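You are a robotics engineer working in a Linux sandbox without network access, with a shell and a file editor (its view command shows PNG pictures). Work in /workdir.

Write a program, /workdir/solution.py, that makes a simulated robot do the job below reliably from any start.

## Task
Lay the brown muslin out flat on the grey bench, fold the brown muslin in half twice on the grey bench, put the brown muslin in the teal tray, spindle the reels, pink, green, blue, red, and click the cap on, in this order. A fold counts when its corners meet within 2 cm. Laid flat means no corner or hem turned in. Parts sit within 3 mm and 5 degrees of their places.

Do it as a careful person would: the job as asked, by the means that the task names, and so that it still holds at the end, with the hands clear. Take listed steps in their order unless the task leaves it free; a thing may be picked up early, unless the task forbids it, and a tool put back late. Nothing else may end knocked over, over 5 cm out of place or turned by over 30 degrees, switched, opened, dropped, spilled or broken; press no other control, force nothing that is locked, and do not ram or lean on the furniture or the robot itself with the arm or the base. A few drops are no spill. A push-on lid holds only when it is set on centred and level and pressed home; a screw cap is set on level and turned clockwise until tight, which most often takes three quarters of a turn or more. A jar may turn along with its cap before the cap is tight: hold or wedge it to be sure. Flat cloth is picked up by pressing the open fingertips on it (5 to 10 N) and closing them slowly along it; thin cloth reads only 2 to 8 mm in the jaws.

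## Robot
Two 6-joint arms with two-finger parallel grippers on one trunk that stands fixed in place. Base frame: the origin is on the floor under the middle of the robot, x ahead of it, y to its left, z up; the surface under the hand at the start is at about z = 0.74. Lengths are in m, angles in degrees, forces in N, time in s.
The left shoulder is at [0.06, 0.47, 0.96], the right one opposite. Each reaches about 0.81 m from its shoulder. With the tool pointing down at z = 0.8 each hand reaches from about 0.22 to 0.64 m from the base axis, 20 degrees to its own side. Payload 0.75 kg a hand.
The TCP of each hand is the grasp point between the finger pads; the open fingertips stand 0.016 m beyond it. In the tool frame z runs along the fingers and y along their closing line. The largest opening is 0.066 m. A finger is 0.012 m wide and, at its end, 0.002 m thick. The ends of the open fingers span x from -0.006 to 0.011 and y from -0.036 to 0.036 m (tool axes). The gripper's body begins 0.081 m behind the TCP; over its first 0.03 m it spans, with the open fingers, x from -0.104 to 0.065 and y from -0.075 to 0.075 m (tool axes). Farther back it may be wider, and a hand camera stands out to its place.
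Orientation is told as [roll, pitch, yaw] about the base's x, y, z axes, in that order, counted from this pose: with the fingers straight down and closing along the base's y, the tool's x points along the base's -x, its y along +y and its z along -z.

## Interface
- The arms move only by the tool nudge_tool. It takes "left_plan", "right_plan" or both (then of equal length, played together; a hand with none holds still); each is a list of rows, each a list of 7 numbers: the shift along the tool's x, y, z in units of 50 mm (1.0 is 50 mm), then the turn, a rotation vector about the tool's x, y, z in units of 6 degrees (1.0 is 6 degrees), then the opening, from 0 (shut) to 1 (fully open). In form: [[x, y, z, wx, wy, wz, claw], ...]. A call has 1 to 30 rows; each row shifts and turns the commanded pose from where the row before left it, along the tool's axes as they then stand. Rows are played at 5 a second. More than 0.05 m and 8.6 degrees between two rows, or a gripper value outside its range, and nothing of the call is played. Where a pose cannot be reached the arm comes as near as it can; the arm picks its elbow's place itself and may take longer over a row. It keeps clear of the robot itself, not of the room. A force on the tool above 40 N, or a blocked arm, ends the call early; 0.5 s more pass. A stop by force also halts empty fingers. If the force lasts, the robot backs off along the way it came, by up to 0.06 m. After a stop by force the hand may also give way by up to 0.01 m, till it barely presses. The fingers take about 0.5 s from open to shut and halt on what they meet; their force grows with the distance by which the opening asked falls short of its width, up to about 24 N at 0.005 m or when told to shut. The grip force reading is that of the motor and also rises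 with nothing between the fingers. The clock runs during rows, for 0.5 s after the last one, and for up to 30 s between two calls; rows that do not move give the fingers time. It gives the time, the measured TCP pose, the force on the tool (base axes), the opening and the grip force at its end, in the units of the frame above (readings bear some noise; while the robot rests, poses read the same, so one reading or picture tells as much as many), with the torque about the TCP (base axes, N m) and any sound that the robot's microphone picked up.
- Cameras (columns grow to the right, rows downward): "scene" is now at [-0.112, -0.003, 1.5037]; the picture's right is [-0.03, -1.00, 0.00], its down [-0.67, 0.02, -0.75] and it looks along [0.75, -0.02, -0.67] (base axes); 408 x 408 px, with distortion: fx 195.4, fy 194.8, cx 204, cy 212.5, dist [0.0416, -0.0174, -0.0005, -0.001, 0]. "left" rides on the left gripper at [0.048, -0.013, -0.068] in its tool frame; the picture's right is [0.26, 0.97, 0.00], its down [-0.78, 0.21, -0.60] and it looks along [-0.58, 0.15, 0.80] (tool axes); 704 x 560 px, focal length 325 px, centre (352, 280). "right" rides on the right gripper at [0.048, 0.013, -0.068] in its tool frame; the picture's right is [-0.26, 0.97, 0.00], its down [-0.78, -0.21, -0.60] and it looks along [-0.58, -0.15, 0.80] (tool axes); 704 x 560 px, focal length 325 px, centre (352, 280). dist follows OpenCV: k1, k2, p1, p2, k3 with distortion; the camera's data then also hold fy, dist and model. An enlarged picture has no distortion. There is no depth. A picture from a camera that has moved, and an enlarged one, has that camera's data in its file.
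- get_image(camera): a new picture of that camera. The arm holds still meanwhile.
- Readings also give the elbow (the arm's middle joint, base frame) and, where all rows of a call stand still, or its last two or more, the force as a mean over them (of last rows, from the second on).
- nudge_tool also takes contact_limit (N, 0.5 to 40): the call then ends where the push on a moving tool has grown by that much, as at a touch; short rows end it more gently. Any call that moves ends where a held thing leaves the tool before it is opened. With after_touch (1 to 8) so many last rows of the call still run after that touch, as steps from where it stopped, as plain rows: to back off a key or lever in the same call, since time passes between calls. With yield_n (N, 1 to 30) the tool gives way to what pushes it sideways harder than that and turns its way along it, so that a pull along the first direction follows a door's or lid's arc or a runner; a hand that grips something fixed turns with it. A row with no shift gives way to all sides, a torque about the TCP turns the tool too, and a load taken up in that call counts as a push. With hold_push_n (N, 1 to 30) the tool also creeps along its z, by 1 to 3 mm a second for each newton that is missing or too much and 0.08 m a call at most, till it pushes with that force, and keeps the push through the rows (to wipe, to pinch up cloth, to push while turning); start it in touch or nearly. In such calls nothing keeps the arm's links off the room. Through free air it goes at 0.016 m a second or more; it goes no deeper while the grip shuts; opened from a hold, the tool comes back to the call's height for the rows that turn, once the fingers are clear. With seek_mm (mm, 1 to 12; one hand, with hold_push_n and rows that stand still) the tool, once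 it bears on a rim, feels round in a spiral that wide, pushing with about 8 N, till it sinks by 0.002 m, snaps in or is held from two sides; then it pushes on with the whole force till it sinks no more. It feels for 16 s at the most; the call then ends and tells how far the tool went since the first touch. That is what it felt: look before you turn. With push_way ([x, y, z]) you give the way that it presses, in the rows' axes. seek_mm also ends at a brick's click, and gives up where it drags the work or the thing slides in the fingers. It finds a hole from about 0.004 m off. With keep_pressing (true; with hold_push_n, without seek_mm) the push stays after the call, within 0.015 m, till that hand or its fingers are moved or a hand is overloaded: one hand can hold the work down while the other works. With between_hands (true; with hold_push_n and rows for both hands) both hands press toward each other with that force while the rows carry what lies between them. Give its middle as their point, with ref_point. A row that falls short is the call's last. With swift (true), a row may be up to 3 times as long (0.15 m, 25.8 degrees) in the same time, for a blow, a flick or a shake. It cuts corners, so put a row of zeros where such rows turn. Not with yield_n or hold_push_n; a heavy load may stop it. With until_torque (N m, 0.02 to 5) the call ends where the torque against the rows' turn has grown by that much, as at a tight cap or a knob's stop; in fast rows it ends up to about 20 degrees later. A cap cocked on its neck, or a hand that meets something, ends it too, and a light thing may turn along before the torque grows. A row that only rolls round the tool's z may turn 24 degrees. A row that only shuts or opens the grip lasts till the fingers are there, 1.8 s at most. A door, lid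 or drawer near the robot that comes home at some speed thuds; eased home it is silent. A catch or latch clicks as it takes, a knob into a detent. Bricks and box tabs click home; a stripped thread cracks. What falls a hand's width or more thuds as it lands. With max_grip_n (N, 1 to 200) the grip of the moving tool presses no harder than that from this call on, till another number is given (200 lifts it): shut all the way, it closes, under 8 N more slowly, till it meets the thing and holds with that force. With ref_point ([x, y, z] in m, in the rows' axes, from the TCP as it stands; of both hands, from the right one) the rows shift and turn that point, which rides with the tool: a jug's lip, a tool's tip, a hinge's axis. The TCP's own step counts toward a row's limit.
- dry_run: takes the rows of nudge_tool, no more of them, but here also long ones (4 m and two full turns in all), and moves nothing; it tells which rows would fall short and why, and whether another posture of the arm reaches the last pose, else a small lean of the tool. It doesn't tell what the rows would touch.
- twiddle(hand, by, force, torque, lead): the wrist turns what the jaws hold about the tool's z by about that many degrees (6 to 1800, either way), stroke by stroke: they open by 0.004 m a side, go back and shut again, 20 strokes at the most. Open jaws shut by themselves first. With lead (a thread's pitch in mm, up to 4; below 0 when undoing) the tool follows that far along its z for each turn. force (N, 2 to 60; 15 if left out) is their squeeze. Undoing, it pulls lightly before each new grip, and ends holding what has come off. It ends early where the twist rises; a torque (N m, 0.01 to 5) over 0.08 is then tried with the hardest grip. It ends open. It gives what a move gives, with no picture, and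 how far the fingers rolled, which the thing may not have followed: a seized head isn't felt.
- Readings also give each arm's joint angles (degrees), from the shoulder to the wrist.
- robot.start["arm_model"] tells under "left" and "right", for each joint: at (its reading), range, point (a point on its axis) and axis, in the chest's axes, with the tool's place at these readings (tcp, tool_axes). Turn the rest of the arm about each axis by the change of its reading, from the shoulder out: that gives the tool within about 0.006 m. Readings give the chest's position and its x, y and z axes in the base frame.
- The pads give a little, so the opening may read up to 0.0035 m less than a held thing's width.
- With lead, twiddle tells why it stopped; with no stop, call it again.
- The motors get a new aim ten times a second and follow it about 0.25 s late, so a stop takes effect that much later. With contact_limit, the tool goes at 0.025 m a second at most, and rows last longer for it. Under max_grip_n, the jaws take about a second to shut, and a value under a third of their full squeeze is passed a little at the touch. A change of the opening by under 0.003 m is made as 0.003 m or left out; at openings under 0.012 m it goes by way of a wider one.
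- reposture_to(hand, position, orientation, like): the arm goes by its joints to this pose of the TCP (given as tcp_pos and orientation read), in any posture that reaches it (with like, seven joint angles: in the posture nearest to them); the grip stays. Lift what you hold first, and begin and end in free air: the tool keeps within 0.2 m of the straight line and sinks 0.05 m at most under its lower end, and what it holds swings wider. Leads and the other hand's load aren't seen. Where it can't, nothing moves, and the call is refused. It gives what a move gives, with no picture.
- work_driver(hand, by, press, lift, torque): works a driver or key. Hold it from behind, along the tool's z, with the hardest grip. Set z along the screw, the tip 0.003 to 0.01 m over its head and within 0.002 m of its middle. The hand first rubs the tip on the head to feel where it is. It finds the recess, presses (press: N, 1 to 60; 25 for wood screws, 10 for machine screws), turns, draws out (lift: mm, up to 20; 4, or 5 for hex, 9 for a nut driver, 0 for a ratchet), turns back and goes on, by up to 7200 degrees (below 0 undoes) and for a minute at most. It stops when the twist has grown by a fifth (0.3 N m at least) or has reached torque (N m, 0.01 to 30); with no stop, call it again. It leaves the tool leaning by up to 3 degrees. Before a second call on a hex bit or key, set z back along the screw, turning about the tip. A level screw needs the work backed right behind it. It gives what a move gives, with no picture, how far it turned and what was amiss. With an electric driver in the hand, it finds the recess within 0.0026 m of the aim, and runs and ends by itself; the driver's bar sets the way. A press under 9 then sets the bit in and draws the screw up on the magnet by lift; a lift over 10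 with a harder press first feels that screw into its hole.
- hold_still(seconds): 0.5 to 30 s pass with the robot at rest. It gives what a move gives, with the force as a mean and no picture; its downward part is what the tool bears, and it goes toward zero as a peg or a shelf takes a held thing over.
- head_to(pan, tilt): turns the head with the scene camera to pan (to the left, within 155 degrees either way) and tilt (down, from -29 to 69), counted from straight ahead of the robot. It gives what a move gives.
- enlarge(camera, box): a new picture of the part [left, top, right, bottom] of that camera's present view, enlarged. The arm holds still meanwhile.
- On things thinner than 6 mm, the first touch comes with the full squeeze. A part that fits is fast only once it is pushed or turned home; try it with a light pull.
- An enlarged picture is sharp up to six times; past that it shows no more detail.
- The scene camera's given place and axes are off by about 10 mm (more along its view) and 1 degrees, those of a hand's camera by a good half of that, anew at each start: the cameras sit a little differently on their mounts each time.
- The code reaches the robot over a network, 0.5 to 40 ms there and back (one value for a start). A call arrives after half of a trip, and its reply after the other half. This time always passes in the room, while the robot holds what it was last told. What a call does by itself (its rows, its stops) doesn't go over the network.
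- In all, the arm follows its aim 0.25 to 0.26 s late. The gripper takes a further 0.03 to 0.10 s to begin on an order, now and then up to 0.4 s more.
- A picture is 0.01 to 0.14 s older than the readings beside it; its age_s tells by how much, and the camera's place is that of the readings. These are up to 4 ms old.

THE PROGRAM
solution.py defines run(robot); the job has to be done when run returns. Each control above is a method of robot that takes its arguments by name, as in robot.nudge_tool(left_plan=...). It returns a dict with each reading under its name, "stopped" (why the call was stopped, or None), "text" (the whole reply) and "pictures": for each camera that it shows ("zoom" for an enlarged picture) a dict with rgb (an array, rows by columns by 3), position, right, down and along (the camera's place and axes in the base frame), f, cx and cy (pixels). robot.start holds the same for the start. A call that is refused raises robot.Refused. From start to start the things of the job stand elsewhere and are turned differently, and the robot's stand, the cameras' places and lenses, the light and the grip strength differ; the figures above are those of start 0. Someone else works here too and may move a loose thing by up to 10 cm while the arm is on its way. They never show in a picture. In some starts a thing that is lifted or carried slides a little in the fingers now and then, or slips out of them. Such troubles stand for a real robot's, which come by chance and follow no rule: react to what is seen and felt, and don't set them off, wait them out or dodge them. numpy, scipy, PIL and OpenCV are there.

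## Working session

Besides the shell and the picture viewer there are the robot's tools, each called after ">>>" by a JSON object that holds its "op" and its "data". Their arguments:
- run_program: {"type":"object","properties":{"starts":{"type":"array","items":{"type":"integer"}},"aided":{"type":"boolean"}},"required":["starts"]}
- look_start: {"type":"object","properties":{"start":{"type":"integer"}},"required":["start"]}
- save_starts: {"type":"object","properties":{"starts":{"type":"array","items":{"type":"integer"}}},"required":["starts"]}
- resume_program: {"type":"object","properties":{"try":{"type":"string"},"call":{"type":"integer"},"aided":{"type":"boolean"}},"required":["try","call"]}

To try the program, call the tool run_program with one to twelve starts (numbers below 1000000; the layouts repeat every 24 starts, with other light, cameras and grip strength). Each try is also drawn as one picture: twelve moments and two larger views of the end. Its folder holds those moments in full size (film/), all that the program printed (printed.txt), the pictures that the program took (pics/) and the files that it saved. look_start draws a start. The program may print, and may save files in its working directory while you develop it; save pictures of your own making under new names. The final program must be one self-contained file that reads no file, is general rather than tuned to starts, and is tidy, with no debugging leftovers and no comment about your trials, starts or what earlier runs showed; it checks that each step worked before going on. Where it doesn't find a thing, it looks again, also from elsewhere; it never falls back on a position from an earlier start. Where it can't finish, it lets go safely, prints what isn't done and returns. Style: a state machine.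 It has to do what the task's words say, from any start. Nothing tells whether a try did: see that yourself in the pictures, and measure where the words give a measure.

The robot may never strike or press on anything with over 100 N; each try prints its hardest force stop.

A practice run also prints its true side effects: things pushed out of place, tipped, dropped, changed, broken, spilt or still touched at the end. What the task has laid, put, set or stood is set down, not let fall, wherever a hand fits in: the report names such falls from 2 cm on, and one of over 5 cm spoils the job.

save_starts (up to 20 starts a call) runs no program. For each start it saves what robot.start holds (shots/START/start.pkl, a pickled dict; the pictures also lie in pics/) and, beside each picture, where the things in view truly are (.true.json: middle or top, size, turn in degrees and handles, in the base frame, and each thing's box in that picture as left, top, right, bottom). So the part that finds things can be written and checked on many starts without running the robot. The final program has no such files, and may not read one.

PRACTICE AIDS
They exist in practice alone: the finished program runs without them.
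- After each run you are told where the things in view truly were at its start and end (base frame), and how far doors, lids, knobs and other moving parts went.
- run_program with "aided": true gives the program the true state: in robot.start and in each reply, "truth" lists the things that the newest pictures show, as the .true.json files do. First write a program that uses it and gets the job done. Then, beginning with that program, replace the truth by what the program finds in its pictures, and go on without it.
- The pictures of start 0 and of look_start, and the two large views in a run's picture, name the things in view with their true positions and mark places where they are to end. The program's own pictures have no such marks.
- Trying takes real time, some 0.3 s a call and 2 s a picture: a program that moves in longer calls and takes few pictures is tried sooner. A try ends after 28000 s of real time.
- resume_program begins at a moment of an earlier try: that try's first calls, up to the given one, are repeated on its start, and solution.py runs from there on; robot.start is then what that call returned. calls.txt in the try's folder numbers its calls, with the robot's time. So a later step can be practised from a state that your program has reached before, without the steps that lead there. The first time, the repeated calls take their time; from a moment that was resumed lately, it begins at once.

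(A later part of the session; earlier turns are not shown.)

```bash
cd /workdir; sed -n 250,378p src/g_muslin.py
```

```text
            apart = rig.tip("left") - rig.tip("right")
            if norm(apart) > most - 0.008:
                return min(norm(apart), most)
            self.carry({h: [(rig.tip(h) + SIDE[h] * 0.008 * unit(apart), rig.pose(h)[1])] for h in HANDS})
            gain, last = norm(rig.tip("left") - rig.tip("right")) - norm(apart), gain
            log('   stretch', f3(norm(apart) + gain), f3(gain), f3(rig.force('right')[1] - rig.force('left')[1], 1))  #D
            if gain + last < 0.02:
                return norm(apart) - 0.004

    def let_go(self, hands, opening=0.04, rows=2):
        """Open the hands where they are and lift them off."""
        rig = self.rig
        rig.set_jaws({h: opening for h in hands}, rows)
        rig.follow({h: [reachable_pose(rig, h, rig.tip(h) + 0.05 * UP, rig.pose(h)[1])] for h in hands}, step=0.02)

    def release(self, hands, opening=0.04, rows=2):
        self.let_go(hands, opening, rows)
        park(self.rig, hands)

    def put_down(self):
        """Lower whatever the hands still hold of the cloth onto the free part of the bench, and let go."""
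        rig = self.rig
        holding = [h for h in HANDS if self.holds(h)]
        if any(rig.tip(h)[2] > BENCH_Z + 0.03 for h in holding):
            inward = np.mean([np.clip(rig.tip(h)[:2], self.place + 0.08, self.place + (0.16, 0.2)) - rig.tip(h)[:2]
                              for h in holding], 0) * (len(holding) == 1 or np.array([1, 0]))
            axes = {h: rig.pose(h)[1] if len(holding) == 2 else pointing(yaw_of(rig.pose(h)[1])) for h in holding}
            rig.follow({h: [reachable_pose(rig, h, at_height(rig.tip(h)[:2] + inward, z), axes[h])
                            for z in (rig.tip(h)[2], BENCH_Z + 0.03)] for h in holding})
        if holding:
            self.release(holding)

    # -- spreading

    def open_further(self, sheet):
        """One step toward flat: lay the cloth flat if its near hem lies open, lay it out by any hem that shows, or open it up.

        A move that has not helped is not repeated for ever."""
        near_right, far_right, far_left, near_left = sheet.corners()
        hem, moves = near_left.corner - near_right.corner, self.moves
        hem_lies_open = (norm(hem) > CLOTH_SIDE - 0.02 and abs(heading(hem) - 90) < 30
                         and max(corner_doubt(near_left), corner_doubt(near_right)) < 2.5)
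        if self.is_flat_but_near(sheet) and moves[-2:] != ["slide"] * 2:
            moves.append("slide")
            self.slide(sheet, (far_left.corner[1] + far_right.corner[1]) / 2)
        elif (hem_lies_open and sheet.share > (0.6 if moves else 0.45) and moves[-3:] != ["flat"] * 3 and moves.count("flat") < 5
              and all(self.side_grips(sheet, FLAP).values())):
            moves.append("flat")
            self.lay_flat(self.side_grips(sheet, FLAP))
        elif sheet.share > 0.55 and moves.count("hem") < 3 and (grips := self.plan_hem(sheet)):
            moves.append("hem")
            self.take_both(grips)
            self.lay_by_hem(sheet)
        elif choice := self.choose_tip(sheet, sheet.tips(), ["left"]):
            moves[:] = ["open"]
            self.open_up(sheet, self.take_one(*choice))
        else:
            self.fetch(sheet)

    def choose_tip(self, sheet, tips, hands):
        """A hand and its grip at whichever of the tips looks most like a corner, or None."""
        choices = [(plan[0] / 3 + corner_doubt(tip) / 2 - 25 * norm(tip.point - sheet.middle) + self.chance.random(), hand, plan[1])
                   for tip in tips for hand in hands for plan in [self.plan_tip(hand, sheet, tip)] if plan]
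        return min(choices, key=lambda choice: choice[0])[1:] if choices else None

    def take_one(self, hand, grip):
        if grip is None:
            raise Trouble("the muslin is out of reach")
        self.hover({hand: grip})
        return self.take(hand, grip)

    def trail(self, hand, sheet, grip, first, last):
        """Hang the cloth up by the hand that holds it, and trail it out between two places, the gripped tip ahead."""
        ahead = self.rig.arms[hand].heading_to((first + last) / 2)
        yaw = yaw_of(grip.axes) + heading(first - last) - heading(grip.spot - grip.target)
        axes = pointing(ahead + np.clip(wrap(yaw - ahead), -100, 100))
        route = [(at_height(first + t * (last - first), BENCH_Z + up), axes) for t, up in TRAIL_ROUTE]
        self.glide({hand: (at_height((self.rig.tip(hand)[:2] + sheet.middle) / 2, BENCH_Z + 0.22), pointing(ahead))})
        self.glide({hand: route[0]})
        self.carry({hand: route[1:]}, step=0.025)

    def lay_down(self, hand):
        self.glide({hand: (at_height(self.rig.tip(hand), BENCH_Z + 0.03), pointing(yaw_of(self.rig.pose(hand)[1])))})
        self.release([hand])

    def fetch(self, sheet):
        """Lift the cloth with whichever hand reaches it, and lay it on the free part of the bench."""
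        choice = self.choose_tip(sheet, sheet.tips(), HANDS)
        if choice is None:
            plans = [(*plan, hand) for hand in HANDS for point in sheet.edge[::25] for plan in [self.plan_grip(hand, sheet, point)] if plan]
            choice = min(plans, key=lambda plan: plan[0] + self.chance.random())[:0:-1] if plans else ("left", None)
        grip = self.take_one(*choice)
        self.trail(choice[0], sheet, grip, *np.array([[self.front + 0.08, self.right + 0.09], [self.front + 0.26, self.right + 0.1]]))
        self.lay_down(choice[0])

    def take_crosswise(self, sheet, grip):
        """Trail the cloth out from the left hand. It then ends in a corner, and the right hand takes the far hem beside that."""
        first, last = np.array([self.front + 0.1, self.right + 0.05]), np.array([self.front + 0.21, self.right + 0.47])
        for _ in range(3):
            self.trail("left", sheet, grip, first, last)
            sheet = self.see()
            end = sheet.tip_toward(heading(first - last))
            hem = sheet.beside(end.index, 0.1) - sheet.beside(end.index, 0.04)
            plan = (self.plan_grip("right", sheet, sheet.beside(end.index, 0.075), heading(hem) - 90)
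                    or self.plan_grip("right", sheet, sheet.beside(end.index, -FLAP)))
            log('  trail', f3(norm(end.point - last)), plan and f3(plan[0]))  #D
            if plan and norm(end.point - last) > 0.3:
                self.take_one("right", plan[1])
                return
            self.lay_down("left")
            sheet = self.see()
            grip = self.take_one(*self.choose_tip(sheet, [sheet.tip_toward(heading(first - last))], ["left"]) or ("left", None))
        raise Trouble("the muslin does not trail out")

    def open_up(self, sheet, grip):
        """Lay the cloth out as a triangle; the left hand then changes over to the hem that juts out of it."""
        rig = self.rig
        self.take_crosswise(sheet, grip)
        apart = np.clip(norm(rig.tip("left") - rig.tip("right")) - 0.02, 0.22, 0.38)
        axes = {h: pointing(-SIDE[h] * 35) for h in HANDS}
        self.glide({h: (np.array([self.front + 0.08, self.right + 0.22 + SIDE[h] * apart / 2, BENCH_Z + 0.3]), axes[h])
                    for h in HANDS})
        apart = self.stretch(0.43)
        routes = {h: [(np.array([self.front + 0.31 - 0.25 * back, self.right + 0.04 + apart * (h == "left"), BENCH_Z + 0.25 * up]),
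                       axes[h]) for back, up in LAY_ROUTE] for h in HANDS}
        self.glide({h: route[0] for h, route in routes.items()})
        self.carry({h: route[1:] for h, route in routes.items()}, step=0.022)
        self.release(["left"])
        checkpoint(JOB[0], 'triangle')  #D
```

```bash
cd /workdir; cat src/h_spindle.py
```

```text
# ---------------------------------------------------------------- the spindle

PAD = np.array([0.003, 0.0, 0.009])     # middle of the part of the fingers that grips, tool frame
ABOVE_ROD = BOARD_Z + SPINDLE_HEIGHT + 0.026
CLICK_FORCE = 26.0
SETTING_LEANS = (-33.0, 40.0)           # how far the hand can lean back and forward when it sets a part down
Pick = namedtuple("Pick", "place axes opening")


def resting_lean(name, upright_lean):
    """For a part that stands upright in a hand of that lean: how it can be set down nearest to upright.

    Gives the quarter turns that it then is from upright, the hand's lean, and the rest that the part tips by itself."""
    options = []
    for quarters in (0, 1, -1, 2):
        wanted = wrap(upright_lean + 90 * quarters)
        lean = np.clip(wanted, *SETTING_LEANS)
        options.append((abs(wanted - lean) > 28, abs(quarters) % (4 if name == "cap" else 2), abs(wanted - lean), lean))
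    _, quarters, rest, lean = min(options)
    return quarters, lean, rest


def upright_lean(axis_in_hand):
    return heading([-axis_in_hand[2], -axis_in_hand[0]])


class Spindle:
    """Threading the reels on the spindle and clicking its cap on, with the right hand."""

    def __init__(self, rig, board, front, foot, places):
        self.rig, self.arm, self.board, self.front = rig, rig.arms["right"], board, front
        self.tip = at_height(foot, BOARD_Z + SPINDLE_HEIGHT)
        self.places = places        # where the loose parts were last seen
        self.threaded = []
        self.in_hand = None         # name and lie in the tool frame

    # -- the room for the hand

    def seat(self, reels):
        """The height of the top of the foot with so many reels on it."""
        return self.tip[2] - SPINDLE_HEIGHT + SPINDLE_FOOT_HEIGHT + reels * REEL_HEIGHT

    def posts(self, but=None):
        posts = [(*self.tip[:2], ROD_RADIUS, self.tip[2]), (*self.tip[:2], SPINDLE_FOOT_RADIUS, self.seat(0))]
        posts += [(*self.tip[:2], PARTS[name].radius, self.seat(k + 1)) for k, name in enumerate(self.threaded)]
        return posts + [(*place[:2], PARTS[name].radius + 0.002, place[2] + PARTS[name].height / 2 + 0.004)
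                        for name, place in self.places.items() if name != but]

    def floor(self, points):
        """The height of the board or the bench under the points."""
        local = (np.asarray(points)[..., :2] - self.board[:2]) @ np.array([toward(self.board[2]), perp(toward(self.board[2]))]).T
        return np.where(np.all(np.abs(local) < BOARD_SIZE / 2 + 0.002, -1), BOARD_Z, BENCH_Z)

    def lift_needed(self, pose, opening):
        """How far the hand has to rise from that pose to be clear of the board and the bench."""
        fingers, body = (pose[0] + points @ pose[1].T for points in hand_points("right", opening))
        return max(0.0, np.max(self.floor(fingers) + 0.002 - fingers[:, 2]), np.max(self.floor(body) + 0.008 - body[:, 2]))

    def go(self, pose, **options):
        """Travel above the rod's height; the wrist unwinds first where the short way round would pass its stop."""
        here, now = self.rig.pose("right")
        wound = [wrap(yaw_of(axes) - self.arm.heading_to(place)) for place, axes in ((here, now), pose)]
        if abs(wound[0] - wound[1]) > 130:
            middle = (here + pose[0]) / 2
            travel(self.rig, {"right": reachable_pose(self.rig, "right", at_height(middle, max(middle[2], ABOVE_ROD)),
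                                                      pointing(self.arm.heading_to(middle)))}, ABOVE_ROD, **options)
        travel(self.rig, {"right": pose}, ABOVE_ROD, **options)

    # -- looking

    def look_at(self, point, slant, far, turns):
        """A picture of the point from that far, at that slant to the fingers."""
        ahead = self.arm.heading_to(point)
        local = self.arm.mount[0] * (1, 0, 1) + far * np.array([-np.sin(np.radians(slant)), 0.0, np.cos(np.radians(slant))])
        for lean, turned in itertools.product((0, 12, 24, 36, -12), turns):
            axes = pointing(ahead + turned, lean, ahead)
            pose = point - axes @ local, axes
            if self.arm.spare(*pose) > 1 and clearance("right", pose, FULL_OPENING, self.posts()) > 0.012:
                self.go(pose, opening={"right": FULL_OPENING}, step=0.045)
                return self.look()
        raise Trouble("the hand cannot look there")

    def look(self):
        view = self.rig.look("right")
        save(f'r{self.rig.ncall:03d}', view)  #D
        return view

    def guess(self, view, name, near):
        """The patches in that view that may be the loose part."""
        hidden = np.zeros(view.rgb.shape[:2], np.uint8)
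        if name == "cap" and view.depth(self.tip) > 0.02:
            rod = Part("brown", 0.0, 0.0, ((self.seat(len(self.threaded)) - self.tip[2], 0.006), (0.003, 0.006)), ())
            hidden = filled(hidden, view.project(silhouette(view, rod, Lie(self.tip, UP))[0]))
        return [find for find in guess_part(view, PARTS[name], near, hidden) if find[1][0] > self.front - 0.015]

    def note_others(self, view, name):
        for other in self.places.keys() - {name, "cap"}:
            for _, spot in self.guess(view, other, self.places[other])[:1]:
                if norm(spot - self.places[other]) > 0.03:
                    self.places[other] = spot

    def locate(self, name):
        """How the loose part lies. It is sought where it was, and then all round the board."""
        last = self.places.get(name, at_height(self.board, BOARD_Z + 0.01))
        lookouts = [np.array([self.front + x, self.board[1] + y, last[2]]) for x in (0.06, 0.2, 0.34) for y in (-0.18, 0.0, 0.18)]
        tried = []
        for lookout in [last] * (name in self.places) + sorted(lookouts, key=lambda lookout: norm(lookout - last)):
            with contextlib.suppress(Trouble):
                view = self.look_at(lookout, 12, 0.21, (0, 45, -45, 90, -90))
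                for _, spot in self.guess(view, name, last)[:3]:
                    if all(norm(spot - other) > 0.025 for other in tried):
                        tried.append(spot)
                        lie = self.measure(name, spot, view if norm(spot - lookout) < 0.03 else None)
                        if lie:
                            self.places[name] = lie.centre
                            return lie
        raise Trouble(f"the {name} part is not in sight")

    def measure(self, name, spot, first):
        """The lie of the part that seems to be at that spot, by two pictures; None if it is not that part."""
        first = first or self.look_at(spot, 12, 0.21, (0, 45, -45, 90, -90))
        self.note_others(first, name)
        best, enough = None, 0.55
        for _, spot in self.guess(first, name, spot)[:1]:
            for turns in ((50, 90, 20), (-50, -90, -20)):
                views = [first, self.look_at(spot, 40, 0.26, turns)]
                finds = [self.guess(view, name, spot)[:1] for view in views]
                centre, miss = triangulate(views, [find[0][0] for find in finds]) if all(finds) else (None, 1.0)
                if miss < 0.008 and BENCH_Z < centre[2] < BENCH_Z + 0.06 and norm((centre - self.tip)[:2]) > 0.012:
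                    lie, agreement = find_lie(views, PARTS[name], centre)
                    if agreement > enough:
                        best, enough = (lie, views), agreement
                if enough > 0.82:
                    break
        return best and (self.orient_cap(*best) if name == "cap" else best[0])

    def orient_cap(self, lie, views):
        """The cap's axis is to point from its hole to its top."""
        cap = PARTS["cap"]
        if abs(lie.axis[2]) < 0.7:
            along = wrap(heading(lie.axis) - self.arm.heading_to(lie.centre), 180)
            other = (along - 180 * np.sign(along),) * (abs(along) > 50)
            views = views + [self.look_at(lie.centre, 45, 0.25, (along, *other, 0.6 * along, 0))]
        view = max(views, key=lambda view: abs(facing(view, lie, 1e-6)))
        sense = np.sign(facing(view, lie, 1e-6)) * (-1 if shows_hole(view, cap, lie) else 1)
        return fit_part(views, cap, Lie(lie.centre, sense * lie.axis), LOOSE, reaches=(0.002,))[0]

    def look_at_tip(self, back=0.0):
        return [self.look_at(self.tip, slant, far + back, (0,)) for slant, far in ((42, 0.16), (14, 0.125))]

    def see_tip(self):
        """Measure where the rod ends, from farther off if it is not where it was; gives the pictures."""
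        for _ in range(2):
            views = self.look_at_tip()
            guess = guess_tip(views, self.tip, 0.04)
            if guess is not None:
                lie, agreement = fit_part(views, ROD_END, Lie(guess, UP), UPRIGHT, reaches=(0.002,))
                log('   tip', f3(lie.centre, 4), f3(agreement, 2))  #D
                if agreement > 0.5:
                    self.tip = lie.centre
                    return views
            guess = guess_tip(self.look_at_tip(0.06), self.tip, 0.13)
            self.tip = self.tip if guess is None else guess
        raise Trouble("the end of the spindle is not in sight")

    def see_in_hand(self):
        """Measure how the part sits in the jaws, where it may have slid or swung."""
        (name, held), (place, axes), view = self.in_hand, self.rig.pose("right"), self.look()
        fits = []
        for slid, swung in itertools.product((0.0, 0.005, -0.005), (0.0, 0.3, -0.3)):
            guess = Lie(place + axes @ (held.centre + slid * UP), axes @ turn([0.0, swung, 0.0]) @ held.axis)
            fits.append(fit_part([view], PARTS[name], guess, GRIPPED, axes, (0.3 * PARTS[name].radius, 0.0025)))
            if fits[-1][1] > 0.88:
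                break
        lie, agreement = max(fits, key=lambda fit: fit[1])
        log('   in hand', f3(axes.T @ (lie.centre - place) * 1000, 1), f3(axes.T @ lie.axis), f3(agreement, 2), len(fits), 'was', f3(held.centre * 1000, 1))  #D
        if agreement < 0.6:
            raise Trouble(f"the {name} part does not sit well in the jaws")
        self.in_hand = name, Lie(axes.T @ (lie.centre - place), axes.T @ lie.axis)

    def top_reel(self, views, count):
        """The middle of the uppermost of so many reels on the spindle, or None if it does not lie there."""
        part = PARTS[list(REEL_RADIUS)[count - 1]]
        place = Lie(at_height(self.tip, self.seat(count) - REEL_HEIGHT / 2), UP)
        ring = circles_of(place, [(REEL_HEIGHT / 2, 0.016)], 16)[0]
        if not all(sample(part_mask(view, part), view.project(ring)[:, None]).mean() > 0.6 for view in views):
            return None
        lie, agreement = fit_part(views, part, place, LOOSE)
        log('   threaded', count, f3((lie.centre - place.centre) * 1000, 1), f3(angle_between(lie.axis, UP), 1), f3(agreement, 2))  #D
        return lie.centre if norm(lie.centre - place.centre) < 0.006 else None

    def cap_gap(self):
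        """How far the cap stands above its seat on the rod, or None if it is not on the rod."""
        views, cap, count = self.look_at_tip(), PARTS["cap"], len(self.threaded)
        fits = [fit_part(views, cap, Lie(self.tip + rise * UP, UP), LOOSE, reaches=(0.004, 0.002))[0] for rise in (0.0, 0.007)]
        match, centre = max(((overlap(views, cap, lie), lie.centre) for lie in fits), key=lambda fit: fit[0])
        log('   cap', f3((centre - self.tip) * 1000, 1), f3(match, 2))  #D
        if match < 0.75 or norm((centre - self.tip)[:2]) > 0.009:
            return None
        self.tip = at_height(centre, self.tip[2])
        reel = self.top_reel(views, count)
        return centre[2] - self.tip[2] - (0.0 if reel is None else reel[2] + REEL_HEIGHT / 2 - self.seat(count))

    # -- picking up and setting down

    @staticmethod
    def pick_at(name, lie, axes):
        """The hand round the part, its pads a little below the top of a standing reel, else at the middle."""
        part, standing = PARTS[name], abs(lie.axis[2]) > 0.7
        up = lie.axis * np.sign(lie.axis[2]) if standing else UP
        axes = turn_onto(UP, up) @ axes
        place = lie.centre + up * (0.0045 if standing and name != "cap" else 0.0005) - axes @ PAD
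        return Pick(place, axes, min(2 * part.radius + 0.012, FULL_OPENING))

    def plan_pick(self, name, lie):
        """The best grip on the part, and whether it can go on the spindle as it then sits in the jaws."""
        ahead, standing = self.arm.heading_to(lie.centre), abs(lie.axis[2]) > 0.7
        turns = [(turned, 0) for turned in range(-120, 121, 15)] if standing else [
            (wrap(heading(lie.axis) + way + askew - ahead), askew) for way in (0, 180) for askew in (0, 18, -18)]
        options = []
        for (turned, askew), lean, roll in itertools.product(turns, (-30, -20, -10, 0, 10, 20, 30, 38), (0, 10, -10, 20, -20)):
            pick = self.pick_at(name, lie, pointing(ahead + turned, lean) @ turn([np.radians(roll), 0.0, 0.0]))
            upright = upright_lean(pick.axes.T @ lie.axis * (1 if name == "cap" or lie.axis[2] > 0 else -1))
            quarters, _, rest = resting_lean(name, upright)
            ready = -2 < upright < 5 and roll == 0 if name == "cap" else -2 < upright < 32
            strain = abs(turned) / 90 + abs(askew) / 6 + abs(roll) / (2 if standing else 5) + abs(lean) / 15
            options.append((strain + (not ready) * (8 + 8 * quarters + rest / 8), ready, pick))
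        best = None
        for cost, ready, pick in sorted(options, key=lambda option: option[0]):
            if best and cost > best[0]:
                break
            rise = self.lift_needed(pick[:2], pick.opening)
            poses = [(pick.place + rise * UP + back, pick.axes) for back in (0.0, -0.03 * pick.axes[:, 2], 0.05 * UP)]
            if rise < 0.005 and all(self.arm.spare(*pose) > 1 for pose in poses):
                room = min(clearance("right", pose, pick.opening, self.posts(name)) for pose in poses)
                cost += 600 * rise + 400 * max(0.012 - room, 0.0)
                if room > 0.002 and (best is None or cost < best[0]):
                    best = cost, pick._replace(place=poses[0][0]), ready
        if best is None:
            raise Trouble(f"the {name} part is out of reach")
        return best[1:]

    def holds(self, name):
        return abs(self.rig.opening("right") - 2 * PARTS[name].radius + 0.001) < 0.004

    def lower(self, place, axes):
        """Come down to a pose where something may touch. The hand homes in just above it, so that it does not press."""
        return (self.rig.move({"right": (place + 0.005 * UP, axes)}, within=0.002, step=0.01)
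                or self.rig.move({"right": (place, axes)}, step=0.005))

    def pick_up(self, name):
        """Find the part and lift it; tells whether it can go on the spindle as it sits in the jaws."""
        rig, lie = self.rig, self.locate(name)
        pick, ready = self.plan_pick(name, lie)
        log('  pick', name, 'yaw', round(yaw_of(pick.axes)), 'lean', round(lean_of(pick.axes)), ready)  #D
        above = -(PARTS[name].radius * (abs(lie.axis[2]) < 0.7) + 0.026) * pick.axes[:, 2]
        self.go((pick.place + above, pick.axes), opening={"right": pick.opening})
        seen, agreement = fit_part([self.look()], PARTS[name], lie, np.r_[0.002, 0.002, 0.001, np.radians([1.5] * 3)],
                                   reaches=(0.005, 0.002))
        log('   hover', f3((seen.centre - lie.centre) * 1000, 1), f3(agreement, 2))  #D
        if agreement < 0.6:
            raise Trouble(f"the {name} part is no longer where it was seen")
        place = pick.place + seen.centre - lie.centre
        stopped = rig.move({"right": (place + 0.75 * above, pick.axes)}, within=0.0015) or self.lower(place, pick.axes)
        if stopped or norm(rig.pose("right")[0] - place) > 0.006:
            raise Trouble(f"the fingers did not get round the {name} part")
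        rig.set_jaws({"right": 0.0}, rows=3)
        log('   gripped', st(rig, 'right'))  #D
        if not self.holds(name):
            raise Trouble(f"the fingers missed the {name} part")
        place, axes = rig.pose("right")
        sense = 1 if name == "cap" or seen.axis[2] > 0 else -1
        self.in_hand = name, Lie(axes.T @ (seen.centre - place) * (1, 0, 1), unit(axes.T @ seen.axis * (sense, 0, sense)))
        self.carry([(place + 0.045 * UP, axes)], step=0.015)
        return ready

    def check_hold(self, stopped):
        name = self.in_hand[0]
        if not self.holds(name):
            raise Trouble(f"the {name} part slipped out of the fingers")
        if stopped:
            raise Trouble(f"the hand was stopped with the {name} part")

    def carry(self, route, **options):
        self.check_hold(self.rig.follow({"right": route}, **options))

    def let_go(self, rise):
        """Open the jaws and draw the hand up."""
        rig, (name, _) = self.rig, self.in_hand
        self.in_hand = None
        rig.set_jaws({"right": min(2 * PARTS[name].radius + 0.016, FULL_OPENING)}, rows=2)
        place, axes = rig.pose("right")
        rig.move({"right": (place + rise * UP, axes)}, step=0.02)

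    def set_down(self):
        """Set the part down on a free place, turned as far toward upright as the hand can."""
        rig, (name, held) = self.rig, self.in_hand
        part, lean = PARTS[name], resting_lean(name, upright_lean(held.axis))[1]
        others = [self.tip] + [place for other, place in self.places.items() if other != name]
        spots = [np.array([self.front + x, self.board[1] + y]) for x, y in ((0.12, 0.15), (0.12, 0.19), (0.12, 0.0), (0.18, -0.16))]
        spot = max(spots, key=lambda spot: min(0.14, *(norm(spot - other[:2]) for other in others)))
        options = []
        for turned in (-90, 90):
            axes = pointing(self.arm.heading_to(spot) + turned, lean)
            lowest = circles_of(Lie(np.zeros(3), axes @ held.axis), part.rims, 24)[0][:, 2].min()
            place = at_height(spot, self.floor(spot) - lowest) - axes @ held.centre
            place = place + UP * self.lift_needed((place, axes), 2 * part.radius + 0.016)
            room = clearance("right", (place, axes), 2 * part.radius + 0.016, self.posts(name))
            options.append((min(room, 0.01) - abs(wrap(yaw_of(axes) - yaw_of(rig.pose("right")[1]))) / 1e5, place, axes))
        _, place, axes = max(options, key=lambda option: option[0])
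        self.go((place + 0.03 * UP, axes))
        self.check_hold(self.lower(place, axes))
        log('   set down', name, 'lean', round(lean), st(rig, 'right'))  #D
        self.places[name] = at_height(spot, self.floor(spot) + part.height / 2)
        self.let_go(0.05)

    def put_away(self):
        """After trouble: draw the part off the rod if it is on it, and set it down."""
        try:
            if self.in_hand and self.holds(self.in_hand[0]):
                if self.off_axis() < 0.02:
                    self.back_off()
                self.set_down()
        finally:
            self.in_hand = None

    # -- putting parts on the spindle

    def pose_on_axis(self, bottom):
        """The hand's pose with the part upright over the spindle and its lower end at that height."""
        name, held = self.in_hand
        axes = pointing(self.arm.heading_to(self.tip))
        axes = turn_onto(axes @ held.axis, UP) @ axes
        return at_height(self.tip, bottom + PARTS[name].height / 2) - axes @ held.centre, axes

    def bottom(self):
        """The middle of the lower end of the part in the hand."""
        (name, held), (place, axes) = self.in_hand, self.rig.pose("right")
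        return place + axes @ (held.centre - held.axis * PARTS[name].height / 2)

    def off_axis(self):
        return norm((self.bottom() - self.tip)[:2])

    def is_on_rod(self):
        return self.bottom()[2] < self.tip[2] - 0.004 and self.off_axis() < PARTS[self.in_hand[0]].radius / 2

    def approach(self):
        """Carry the part up beside the rod's end, and then over it."""
        (here, now), (place, axes) = self.rig.pose("right"), self.pose_on_axis(self.tip[2] + 0.016)
        away = (here - place)[:2]
        beside = at_height(place[:2] + min(norm(away), 0.1) * unit(away), place[2])
        self.carry([reachable_pose(self.rig, "right", beside + now @ FINGERTIP, pointing(yaw_of(now))), (place, axes)])

    def centre_over_tip(self):
        """Hold the part just above the rod, and a little short of it, since the arm creeps outward as it presses."""
        self.see_in_hand()
        name, (place, axes) = self.in_hand[0], self.pose_on_axis(self.tip[2] + 0.005)
        if self.arm.spare(place, axes) < -2 or lean_of(axes) > (15 if name == "cap" else 40):
            raise Trouble(f"the {name} part has swung round in the jaws")
        short = at_height((0.0014 if name == "cap" else 0.0005) * toward(self.arm.heading_to(self.tip)), 0.0)
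        for _ in range(8):
            self.carry([(place - short, axes)], step=0.008)
            if norm((self.bottom() + short - self.tip)[:2]) < 0.0008:
                break
        log('   over', f3((self.bottom() - self.tip) * 1000, 1), f3(self.arm.spare(place, axes), 0))  #D

    def feel_in(self, force):
        """Press down, feeling round for the rod's end, and on with that force until the part sinks no more."""
        rig = self.rig
        rig.set_jaws({"right": 0.0}, rows=4, seek_mm=4, **pushing_down(rig, "right", force))
        rig.aim["right"], rig.lead["right"] = read_pose(rig.reading, "right"), np.zeros(6)
        log('   felt', f3((self.bottom() - self.tip) * 1000, 1), st(rig, 'right'), [l for l in rig.reading['text'].splitlines() if not l.startswith(('left', 'right', 'chest', 'head', 'time'))])  #D
        self.check_hold(None)

    def back_off(self):
        place, axes = self.rig.pose("right")
        self.carry([(place + UP * max(self.tip[2] + 0.016 - self.bottom()[2], 0.0), axes)], step=0.012)

    def thread(self):
        """Lower the reel in the hand down the rod until it rests on those before it."""
        self.approach()
        for _ in range(3):
            self.centre_over_tip()
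            self.carry([self.pose_on_axis(self.tip[2] - 0.008)], step=0.004)
            log('   entered', f3((self.bottom() - self.tip) * 1000, 1), st(self.rig, 'right'))  #D
            if not self.is_on_rod() or self.rig.force("right")[2] > 7:
                self.feel_in(6)
            if self.is_on_rod():
                break
            self.back_off()
        else:
            raise Trouble("the reel does not go on the rod")
        seat = self.seat(len(self.threaded))
        if self.bottom()[2] > seat + 0.006:
            self.check_hold(self.lower(*self.pose_on_axis(seat + 0.001)))
        log('   seated', f3((self.bottom() - at_height(self.tip, seat)) * 1000, 1), st(self.rig, 'right'))  #D
        self.let_go(self.tip[2] + 0.015 - self.rig.tip("right")[2])

    def click_on(self):
        """Press the cap in the hand on the rod's end. It is let go only once the picture shows it there."""
        self.approach()
        for _ in range(3):
            self.centre_over_tip()
            self.feel_in(CLICK_FORCE)
            self.see_in_hand()
            log('   cap bottom', f3((self.bottom() - self.tip) * 1000, 1))  #D
            if self.is_on_rod():
                self.let_go(0.04)
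                return
            self.back_off()
        raise Trouble("the cap does not go on the rod")

    def press_cap(self, gap):
        """Press the cap home with the shut fingertips."""
        rig = self.rig
        place, axes = reachable_pose(rig, "right", self.tip + UP * (gap + CAP_HEIGHT / 2 + 0.003), pointing(self.arm.heading_to(self.tip)))
        self.go((place + 0.02 * UP, axes), opening={"right": 0.0})
        self.lower(place, axes)
        rig.set_jaws({"right": 0.0}, rows=12, **pushing_down(rig, "right", CLICK_FORCE))
        log('   pressed', st(rig, 'right'))  #D
        rig.aim["right"], rig.lead["right"] = read_pose(rig.reading, "right"), np.zeros(6)
        rig.move({"right": (place + 0.03 * UP, axes)}, step=0.015)
```

```bash
cd /workdir; cat src/b_rig.py src/e_handling.py; cat dev/debug.py dev/run0.py dev/t47.py; diff /tmp/src_145/g_muslin.py src/g_muslin.py
```

```text
# ---------------------------------------------------------------- moving and looking

class Rig:
    """The robot, spoken to in true base-frame poses."""

    def __init__(self, robot):
        self.robot = robot
        self.reading = dict(robot.start)
        self.arms = {h: Arm(h, robot.start) for h in HANDS}
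        self.aim = {h: read_pose(self.reading, h) for h in HANDS}
        self.lead = {h: np.zeros(6) for h in HANDS}
        self.jaws = {h: self.opening(h) for h in HANDS}
        self.scene_error = np.zeros(6)
        self.scene = None
        self.grey = {}

    def call(self, control, **arguments):
        try:
            reply = getattr(self.robot, control)(**arguments)
        except self.robot.Refused as refusal:
            self.aim = {h: read_pose(self.reading, h) for h in HANDS}
            raise Trouble(f"{control} was refused: {refusal}") from refusal
        self.reading.update(reply)
        return reply

    def pose(self, hand):
        return self.arms[hand].true_pose(*read_pose(self.reading, hand))

    def tip(self, hand):
        place, axes = self.pose(hand)
        return place + axes @ FINGERTIP

    def opening(self, hand):
        return self.reading[hand + "_opening"]

    def force(self, hand):
        return np.array(self.reading[hand + "_contact_force"], float)

    def aimed_pose(self, hand):
        return self.arms[hand].true_pose(*self.aim[hand])

    def rows_along(self, hand, path):
        """Rows for a path, with every joint's command leading by its dead band in the way that it turns."""
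        arm, rows = self.arms[hand], []
        sent = arm.turned(self.aim[hand], self.lead[hand])
        for place, axes, opening in path:
            last, aim = self.aim[hand], arm.pose_to_read(place, axes)
            room = 1 - max(norm(aim[0] - last[0]) / 0.05, norm(rotvec_of(last[1].T @ aim[1])) / 0.15)
            band = arm.dead_band(place)
            swing = np.clip(8 * arm.turns_between(last, aim), -2.5 * room * band, 2.5 * room * band)
            self.aim[hand], self.jaws[hand] = aim, opening
            self.lead[hand] = np.clip(self.lead[hand] + swing, -band, band)
            (place, axes), sent = sent, arm.turned(aim, self.lead[hand])
            rows.append([float(x) for x in (*(axes.T @ (sent[0] - place) / 0.05), *(np.degrees(rotvec_of(axes.T @ sent[1])) / 6),
                                            np.clip(opening / FULL_OPENING, 0, 1))])
        return rows

    def anchor(self, hand):
        """Count the next rows from where the hand has got to, so that what it fell short by is made up for."""
        arm, here = self.arms[hand], read_pose(self.reading, hand)
        band = arm.dead_band(here[0])
        self.lead[hand] = np.clip(self.lead[hand] + arm.turns_between(here, self.aim[hand]), -band, band)
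        self.aim[hand] = here

    def play(self, paths, pressing=False, **options):
        """Play equally long lists of (place, axes, opening); tells why the motion was stopped, if it was."""
        plans = {hand + "_plan": self.rows_along(hand, path) for hand, path in paths.items()}
        stopped = None
        for first in range(0, len(next(iter(plans.values()))), 30):
            stopped = self.call("nudge_tool", **{key: plan[first:first + 30] for key, plan in plans.items()}, **options)["stopped"]
            if stopped:
                break
        if stopped or not pressing:
            for hand in paths:
                self.anchor(hand)
        return stopped

    def follow(self, routes, step=0.035, opening=None, **options):
        """Move each hand through its list of (place, axes) waypoints, the hands in step with each other."""
        routes = {h: [self.aimed_pose(h)] + list(route) for h, route in routes.items()}
        legs = [max(max(norm(r[i + 1][0] - r[i][0]) / step, norm(rotvec_of(r[i][1].T @ r[i + 1][1])) / 0.1, 0.05)
                    for r in routes.values()) for i in range(len(next(iter(routes.values()))) - 1)]
        count = int(np.ceil(sum(legs)))
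        pace = np.r_[0.5, np.ones(count - 1), 0.5] if count > 1 else np.ones(1)
        progress = np.interp(np.cumsum(pace) / pace.sum() * sum(legs), np.r_[0, np.cumsum(legs)], range(len(legs) + 1))
        paths = {}
        for hand, route in routes.items():
            width = (opening or {}).get(hand, self.jaws[hand])
            paths[hand] = []
            for t in progress:
                i = min(int(t), len(legs) - 1)
                (p0, a0), (p1, a1) = route[i], route[i + 1]
                place, axes = p0 + (t - i) * (p1 - p0), a0 @ turn((t - i) * rotvec_of(a0.T @ a1))
                paths[hand].append((place, axes, width))
        return self.play(paths, **options)

    def move(self, goals, within=None, **options):
        """Move each hand straight to its (place, axes)."""
        return self.follow({h: [goal] for h, goal in goals.items()}, **options) or self.correct(goals, within)

    def correct(self, goals, within):
        """Make up for what is left of a motion, until the fingertips are within that distance of their goals."""
        for _ in range(4 if within else 0):
            off = {h: [(p, a)] for h, (p, a) in goals.items() if norm(self.tip(h) - p - a @ FINGERTIP) > within}
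            stopped = self.follow(off) if off else None
            if stopped or not off:
                return stopped
        return None

    def set_jaws(self, openings, rows=1, **options):
        """Open or shut the jaws in so many rows, while the hands stand still."""
        plans = {hand + "_plan": [[0.0] * 6 + [float(np.clip(w / FULL_OPENING, 0, 1))]
                                  for w in np.linspace(self.jaws[hand], width, rows + 1)[1:]]
                 for hand, width in openings.items()}
        self.jaws.update(openings)
        return self.call("nudge_tool", **plans, **options)["stopped"]

    def placed(self, camera, picture):
        """The picture as a View from where its camera truly is."""
        view = View(picture)
        view.grey = self.grey.get(camera)
        if camera == "scene":
            return view.moved(view.place + self.scene_error[:3], turn(self.scene_error[3:]) @ view.axes)
        place, axes = self.pose(camera)
        offset, mount = self.arms[camera].camera_mount()
        return view.moved(place + axes @ offset, axes @ mount)

    def look(self, hand):
        return self.placed(hand, self.call("get_image", camera=hand)["pictures"][hand])

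    def enlarge(self, camera, whole, points, margin=0.0):
        """An enlarged picture of the part of the whole view that holds the points."""
        uv = whole.project(points).reshape(-1, 2)
        pad = margin * whole.focal[0] / float(np.min(whole.depth(points)))
        half = np.clip(np.max((np.ptp(uv, axis=0) / 2 + pad) / whole.size), 1 / 12, 0.5) * whole.size
        middle = np.clip((uv.min(0) + uv.max(0)) / 2, half, whole.size - half)
        box = [float(x) for x in np.r_[middle - half, middle + half]]
        return self.placed(camera, self.call("enlarge", camera=camera, box=box)["pictures"]["zoom"])

    def scene_view(self, points, margin=0.0):
        return self.enlarge("scene", self.scene, points, margin)


# ---------------------------------------------------------------- moves that several steps share

PARKED = {"left": (np.array([0.31, 0.50, 1.04]), pointing(0)), "right": (np.array([0.36, -0.42, 1.02]), pointing(0))}


def reachable_pose(rig, hand, tip, axes):
    """The pose with the fingertips at tip, leaned from these axes as far as the arm needs, its body clear of the bench."""
    leaned = rig.arms[hand].leaned_to_reach(np.asarray(tip, float), axes)
    if leaned is None:
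        raise Trouble(f"the {hand} hand cannot reach {np.round(tip, 2)}")
    place, _ = tip_pose(tip, leaned)
    return place + UP * max(0.008 - clearance(hand, (place, leaned), 0.0, ()), 0.0), leaned


def travel(rig, goals, height, **options):
    """Go up to that height, across, and down to the goals."""
    routes = {}
    for hand, (place, axes) in goals.items():
        here, now = rig.pose(hand)
        routes[hand] = [reachable_pose(rig, hand, at_height(p + a @ FINGERTIP, max(height, (p + a @ FINGERTIP)[2])), a)
                        for p, a in ((here, now), (place, axes))] + [(place, axes)]
    stopped = rig.follow(routes, **options)
    if stopped or any(norm(rig.pose(hand)[0] - place) > 0.025 for hand, (place, _) in goals.items()):
        raise Trouble(f"a hand did not get to its goal ({stopped or 'fell short'})")


def park(rig, hands=HANDS):
    away = [h for h in hands if norm(rig.pose(h)[0] - PARKED[h][0]) > 0.03]
    if away:
        travel(rig, {h: PARKED[h] for h in away}, 0.93, step=0.045)


def withdraw(rig):
    """Open and park both hands, by way of their joints if there is no straight way."""
    rig.set_jaws({h: np.clip(rig.opening(h) + 0.014, 0.03, FULL_OPENING) for h in HANDS})
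    for hand in HANDS:
        try:
            park(rig, [hand])
        except Trouble:
            place, axes = rig.pose(hand)
            rig.move({hand: (at_height(place, max(place[2], 0.98)), axes)})
            rig.call("reposture_to", hand=hand, position=[float(x) for x in PARKED[hand][0]], orientation=[0.0, 0.0, 0.0])
            rig.aim[hand], rig.lead[hand] = read_pose(rig.reading, hand), np.zeros(6)


def pushing_down(rig, hand, force):
    return {"hold_push_n": force, "push_way": [float(x) for x in -rig.pose(hand)[1][2]]}


def slide_tray(rig, tray, goals):
    """Take the tray by its left wall and slide it through the goals (x, y, yaw)."""
    def grip(pose, z):
        outward = perp(toward(pose[2]))
        return tip_pose(at_height(pose[:2] + outward * (TRAY_SIZE / 2 - 0.003), z), pointing(pose[2]))

    low = BENCH_Z + 0.017
    travel(rig, {"left": grip(tray, low + 0.035)}, 0.88, opening={"left": 0.028})
    rig.move({"left": grip(tray, low + 0.03)}, within=0.002)
    stopped = rig.move({"left": grip(tray, low)}, step=0.015)
    rig.set_jaws({"left": 0.0}, rows=2)
    log('  tray gripped', st(rig, 'left'))  #D
    held = not stopped and 0.002 < rig.opening("left") < 0.009
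    if held:
        rig.follow({"left": [grip(goal, low) for goal in goals]}, step=0.018)
        rig.move({"left": grip(goals[-1], low)}, step=0.015)
    rig.set_jaws({"left": 0.022})
    place, axes = rig.pose("left")
    rig.move({"left": (place + 0.06 * UP, axes)})
    park(rig)
    if not held:
        raise Trouble("the fingers missed the tray's wall")
import time, pickle, traceback, os
_LOG=[None]
def log(*a):
    if _LOG[0] is None: _LOG[0]=open('log.txt','a')
    print(*a,file=_LOG[0],flush=True)
def f3(v,n=3): return np.round(np.asarray(v,float),n).tolist()
TRUTH={}
_call=Rig.call
def _logged(self,control,**k):
    r=_call(self,control,**k); self.ncall=getattr(self,'ncall',0)+1
    for t in r.get('truth') or []: TRUTH[t['name']]=t
    if r.get('stopped'): log('   STOP',self.ncall,r['stopped'][:150])
    return r
Rig.call=_logged
def st(rig,h): return f"[{rig.ncall} t{rig.reading['time_s']}] {h} tip{f3(rig.tip(h),4)} lean{angle_between(rig.pose(h)[1][:,2],-UP):.0f} F{f3(rig.force(h),1)} w{rig.opening(h)}"
import glob as _glob, copy as _copy
def checkpoint(job,name):
    rig=job.rig; robot=rig.robot; rig.robot=None; rig.reading.pop('pictures',None)
    f=open(f'ck_{rig.ncall:04d}_{name}.pkl','wb'); _P(f).dump((dict(job.__dict__),TRUTH)); f.close(); rig.robot=robot
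    open('ck.txt','a').write(f"{rig.ncall} {name} {rig.reading['time_s']} {' '.join(map(str,list(rig.reading['left_tcp_pos'])+list(rig.reading['right_tcp_pos'])))}\n")
    log('== checkpoint',rig.ncall,name,rig.reading['time_s'])
class _P(pickle.Pickler):
    def persistent_id(self,o):
        return o.__name__ if isinstance(o,type) and globals().get(o.__name__) is o and o.__module__==Trouble.__module__ else None
    def reducer_override(self,o):
        t=type(o)
        if isinstance(o,Exception): return str,(str(o),)
        if t.__module__==Trouble.__module__ and globals().get(t.__name__) is t and not isinstance(o,(type,tuple)):
            import copyreg; return copyreg._reconstructor,(t,object,None),o.__dict__
        return NotImplemented
class _U(pickle.Unpickler):
    def persistent_load(self,n): return globals()[n]
def restore(job,robot):
    JOB[0]=job
    s=robot.start
    if s['time_s']<1: return None
    key=np.r_[s['time_s']*0.01,s['left_tcp_pos'],s['right_tcp_pos']]; c=[]
    for f in _glob.glob('/workdir/runs/*_start'+os.getcwd().split('start')[-1].split('_')[0]+'*/ck.txt'):
        for l in open(f):
            w=l.split(); c.append((round(norm(np.array(w[2:],float)*np.r_[0.01,np.ones(6)]-key),4),-int(f.split('/')[-2][:3]),f[:-6]+f'ck_{int(w[0]):04d}_{w[1]}.pkl',w[1]))
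    d,_,f,name=min(c); log('restore',f,d)
    state,T=_U(open(f,'rb')).load(); job.__dict__.update(state); TRUTH.update(T); job.rig.robot=robot
    if d>0.003:
        rig=job.rig; rig.reading.update({k:v for k,v in s.items() if k!='pictures'})
        for h in HANDS: rig.aim[h]=read_pose(s,h); rig.jaws[h]=rig.opening(h) if rig.opening(h)>0.012 else 0.0
        rig.lead={h:np.zeros(6) for h in HANDS}; rig.ncall=500
    return name
def save(name,view):
    cv2.imwrite(name+'.png',view.rgb[...,::-1]); pickle.dump((view.__dict__,dict(TRUTH)),open(name+'.pkl','wb'))
def gauge(job,p):
    job=getattr(job,'rig',job)
    B=np.array(TRUTH['small project board']['centre']); p=np.asarray(p,float)
    return (p-B)@turn(UP*np.radians(wrap(job.board[2],180))).T+np.r_[job.board[:2],B[2]]
def tcorners(job): return gauge(job,TRUTH['brown muslin']['own_corners'])
_play=Rig.play
def _checked(self,paths,**k):
    for h,p in paths.items():
        sp=[self.arms[h].spare(a,b) for a,b,_ in p]
        pg=min(platform_gap((a,b)) for a,b,_ in p[::3]+p[-1:])
        if pg<0.003: log('   PLATFORM',h,f3(pg))
        if min(sp)<-1: log('   REACH',h,f3(min(sp),1),f3(p[int(np.argmin(sp))][0]))
    if len(paths)==2:
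        ha=min(hands_apart({'left':l[:2],'right':r[:2]}) for l,r in list(zip(paths['left'],paths['right']))[::-3])
    else:
        h=next(iter(paths)); o=self.pose(OTHER[h]); ha=min(hands_apart({h:l[:2],OTHER[h]:o}) for l in paths[h][::-3])
    if ha<0.02: log('   HANDS',f3(ha))
    return _play(self,paths,**k)
Rig.play=_checked

def snap(rig,sh):
    name=f's{rig.ncall:03d}'; save(name,sh.view)
    m=TRUTH.get('brown muslin')
    log(name,'share',f3(sh.share,2),*[f"({t.corner[0]:.3f},{t.corner[1]:.3f} a{t.angle:.0f} c{t.crooked*1000:.1f} b{t.blunt*1000:.1f})" for t in sh.corners()])
    if m: log('     true',f3(tcorners(rig)),'open',m['lies_open'],'top',m['top_z'])

def peek(rig,tag,pairs=((0,1),(3,2))):
    if not TRUTH: return
    rig.call('get_image',camera='scene'); c=tcorners(rig)
    log('  ',tag,*[f3((c[a]-c[b])*1000,0) for a,b in pairs],'low',*[f3(c[b][:2]) for a,b in pairs],'top',TRUTH['brown muslin']['top_z'])

PAIRS={-1:((0,1),(3,2)),1:((0,2),(1,2),(3,2))}; JOB=[None]
_travel=travel
def travel(rig,goals,height,**k):
    try: return _travel(rig,goals,height,**k)
    except Trouble:
        log('   TRAVEL',{h:(f3(p),round(yaw_of(a)),round(lean_of(a)),'at',f3(rig.pose(h)[0]),round(yaw_of(rig.pose(h)[1])),rig.reading[h+'_joint angles']) for h,(p,a) in goals.items()},rig.reading.get('text','')[:60]); raise
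def run(robot):
    job=Job.__new__(Job)
    if not restore(job,robot): job.__init__(robot)
    t0=job.rig.reading['time_s']
    while job.state!='done' and not STOP(job,job.rig.reading['time_s']-t0):
        try: job.step()
        except Exception: log(traceback.format_exc()); return
        checkpoint(job,job.state)
def STOP(job,t): return t>1150
14a15
> STRIP_WITHIN_REACH = 0.267      # the least x at which the right hand so reaches the hems
16,17c17,18
< # Opening and height of fingers that close in on a pleat.
< PLEAT_FUNNEL = ((0.05, 0.024), (0.034, 0.021), (0.022, 0.017), (0.015, 0.013))
---
> # How far the strip has been drawn, and the opening and height of the fingers that guide its pleat.
> PLEAT_GUIDE = ((0.02, 0.036, 0.008), (0.04, 0.026, 0.008), (0.055, 0.016, 0.007), (0.055, 0.016, 0.004))
471c472,483
<         grips = self.take_both(self.side_grips(sheet))
---
>         self.drape_strip(self.take_both(self.side_grips(sheet)))
> 
>     def smooth_strip(self, sheet):
>         """Lift the cloth by the ends of its first crease and lay it down anew."""
>         _, far_right, far_left, _ = (tip.corner for tip in sheet.corners())
>         along = unit(far_left - far_right)
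>         self.drape_strip(self.take_crease({
>             hand: self.close_grip(hand, end, 0.006 * perp(along) - SIDE[hand] * 0.016 * along,
>                                   tilted(pointing(heading(-SIDE[hand] * along)), -10), 0.03)
>             for hand, end in (("left", far_left), ("right", far_right))}))
> 
>     def drape_strip(self, grips):
475,476c487,490
<         apart = norm(grips["left"].spot - grips["right"].spot) - 0.002
<         self.drape(self.right + 0.16, apart, {h: pointing(-SIDE[h] * 90) for h in HANDS}, FOLDED_DRAPE)
---
>         apart = min(norm(grips["left"].spot - grips["right"].spot) - 0.002, CLOTH_SIDE - 0.026)
>         hang, draw = FOLDED_DRAPE
>         draw += ((draw[-1][0] + max(STRIP_WITHIN_REACH - self.front, 0.001), draw[-1][1]),)
>         self.drape(self.right + 0.16, apart, {h: pointing(-SIDE[h] * 90) for h in HANDS}, (hang, draw))
484c498,500
<         the bench, which raises a pleat through both layers for the right hand."""
---
>         the bench, which raises a pleat through both layers. The right fingers go along just above the cloth and
>         close in, so that the pleat can rise only between them."""
>         rig = self.rig
486,487c502,503
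<         crease = (far_left + far_right) / 2
<         along = unit(crease - (near_left + near_right) / 2)
---
>         crease, hems = (far_left + far_right) / 2, (near_left + near_right) / 2
>         along = unit(crease - hems)
489,497c505,523
<         for pull in (0.05, 0.025):
<             start = self.rig.tip("left")[:2]
<             self.carry({"left": [(at_height(start + way * along, BENCH_Z + 0.008), left.axes) for way in (0.0, pull)]}, 0.02)
<             near_right, _, _, near_left = (tip.corner for tip in self.see().corners())
<             log('  pleat', f3(CLOTH_SIDE - norm(near_left - near_right)))  #D
<             if CLOTH_SIDE - norm(near_left - near_right) > 0.048:
<                 break
<         hems = (near_left + near_right) / 2
<         self.take_pleat(self.close_grip("right", hems, 0.015 * along, pointing(heading(along), CLOSE_LEAN), PLEAT_FUNNEL[0][0]), along)
---
>         self.carry({"left": [(at_height(left.spot, BENCH_Z + 0.008), left.axes)]})
>         near_right, _, _, near_left = (tip.corner for tip in self.see().corners())
>         log('  pleat', f3(CLOTH_SIDE - norm(near_left - near_right)), f3(((near_left + near_right) / 2 - hems) * 1000, 0))  #D
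>         hems += perp(along) * (perp(along) @ ((near_left + near_right) / 2 - hems))
>         right = self.close_grip("right", hems, 0.015 * along, pointing(heading(along), CLOSE_LEAN), PLEAT_GUIDE[0][1])
>         self.hover({"right": right})
>         spot = right.spot + self.see_close("right", right.spot).edge_shift(hems, along, 0.02, 0.05)
>         for rise, step in ((0.018, 0.015), (0.008, 0.005)):
>             rig.move({"right": bench_pose(spot, right.axes, rise)}, within=0.002, opening={"right": right.opening}, step=step)
>         log('  guide', f3(spot), st(rig, "right")); save(f'g{rig.ncall:03d}', rig.look("right"))  #D
>         for pull, opening, rise in PLEAT_GUIDE:
>             axes = reachable_pose(rig, "right", at_height(spot + 0.85 * pull * along, BENCH_Z + 0.003), right.axes)[1]
>             rig.move({"left": bench_pose(left.spot + pull * along, left.axes, 0.006),
>                       "right": bench_pose(spot + 0.85 * pull * along, axes, rise)}, step=0.01, opening={"right": opening})
>             log('  guide', f3(spot + 0.85 * pull * along), st(rig, "right")); save(f'g{rig.ncall:03d}', rig.look("right"))  #D
>         rig.set_jaws({"right": 0.0})
>         log('  shut', st(rig, "right")); save(f'g{rig.ncall:03d}', rig.look("right"))  #D
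>         if rig.opening("right") < FOUR_LAYERS:
>             raise Trouble("the fingers did not catch all layers")
507,537c533,537
<     def take_pleat(self, grip, along):
<         """Shut the right hand's fingers round the pleat without pressing on it, which would drag the top layer.
< 
<         They narrow as they come down, which stands the pleat upright, and shut at its foot."""
<         rig = self.rig
<         self.hover({"right": grip})
<         spot = grip.spot + self.see_close("right", grip.spot).edge_shift(grip.target, along, 0.03, 0.06)
<         funnel = [(*bench_pose(spot, grip.axes, rise), width) for width, rise in PLEAT_FUNNEL for _ in range(2)]
<         for rise in (0.003, 0.001, 0.0):
<             rig.move({"right": funnel[0][:2]}, within=0.0015, opening={"right": grip.opening}, step=0.015)
<             rig.play({"right": funnel[2:]})
<             save(f'g{rig.ncall:03d}', rig.look("right"))  #D
<             rig.move({"right": bench_pose(spot, grip.axes, rise)}, within=0.0015, step=0.005)
<             log('  ridge', f3(grip.spot), f3(spot - grip.spot), st(rig, "right"))  #D
<             rig.set_jaws({"right": 0.0})
<             log('  shut', st(rig, "right")); save(f'g{rig.ncall:03d}', rig.look("right"))  #D
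<             if rig.opening("right") >= FOUR_LAYERS:
<                 return
<             rig.set_jaws({"right": funnel[-1][2]})
<         raise Trouble("the fingers did not catch all layers")
< 
<     def lay_in_tray(self, sheet, tray):
<         """Lift the square by the ends of its crease and lay it in the tray, which stands beside it.
< 
<         The hands are tilted, so that one finger scoops the crease off the bench before the other touches the top layer."""
<         _, far_right, far_left, _ = (tip.corner for tip in sheet.corners())
<         along = unit(far_left - far_right)
<         inward, yaw = perp(along), heading(along)
<         grips = {"left": self.close_grip("left", far_left, 0.006 * inward - 0.022 * along, tilted(pointing(yaw), -10), 0.03),
<                  "right": self.close_grip("right", far_right, 0.011 * inward + 0.016 * along,
<                                           tilted(pointing(yaw, CLOSE_LEAN + 2), -25), 0.034)}
---
>     def take_crease(self, grips):
>         """Take a crease by its ends. The hands are tilted, so that one finger scoops it off the bench before the other
>         touches the top layer."""
>         along = unit(grips["left"].target - grips["right"].target)
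>         inward = perp(along)
544c544
<                 grip = grip._replace(target=grip.target + shift, spot=grip.spot + shift)
---
>                 grips[hand] = grip = grip._replace(target=grip.target + shift, spot=grip.spot + shift)
549a550,559
>         return grips
> 
>     def lay_in_tray(self, sheet, tray):
>         """Lift the square by the ends of its crease and lay it in the tray, which stands beside it."""
>         _, far_right, far_left, _ = (tip.corner for tip in sheet.corners())
>         along = unit(far_left - far_right)
>         inward, yaw = perp(along), heading(along)
>         self.take_crease({"left": self.close_grip("left", far_left, 0.006 * inward - 0.022 * along, tilted(pointing(yaw), -10), 0.03),
>                           "right": self.close_grip("right", far_right, 0.011 * inward + 0.016 * along,
>                                                    tilted(pointing(yaw, CLOSE_LEAN + 2), -25), 0.034)})
```

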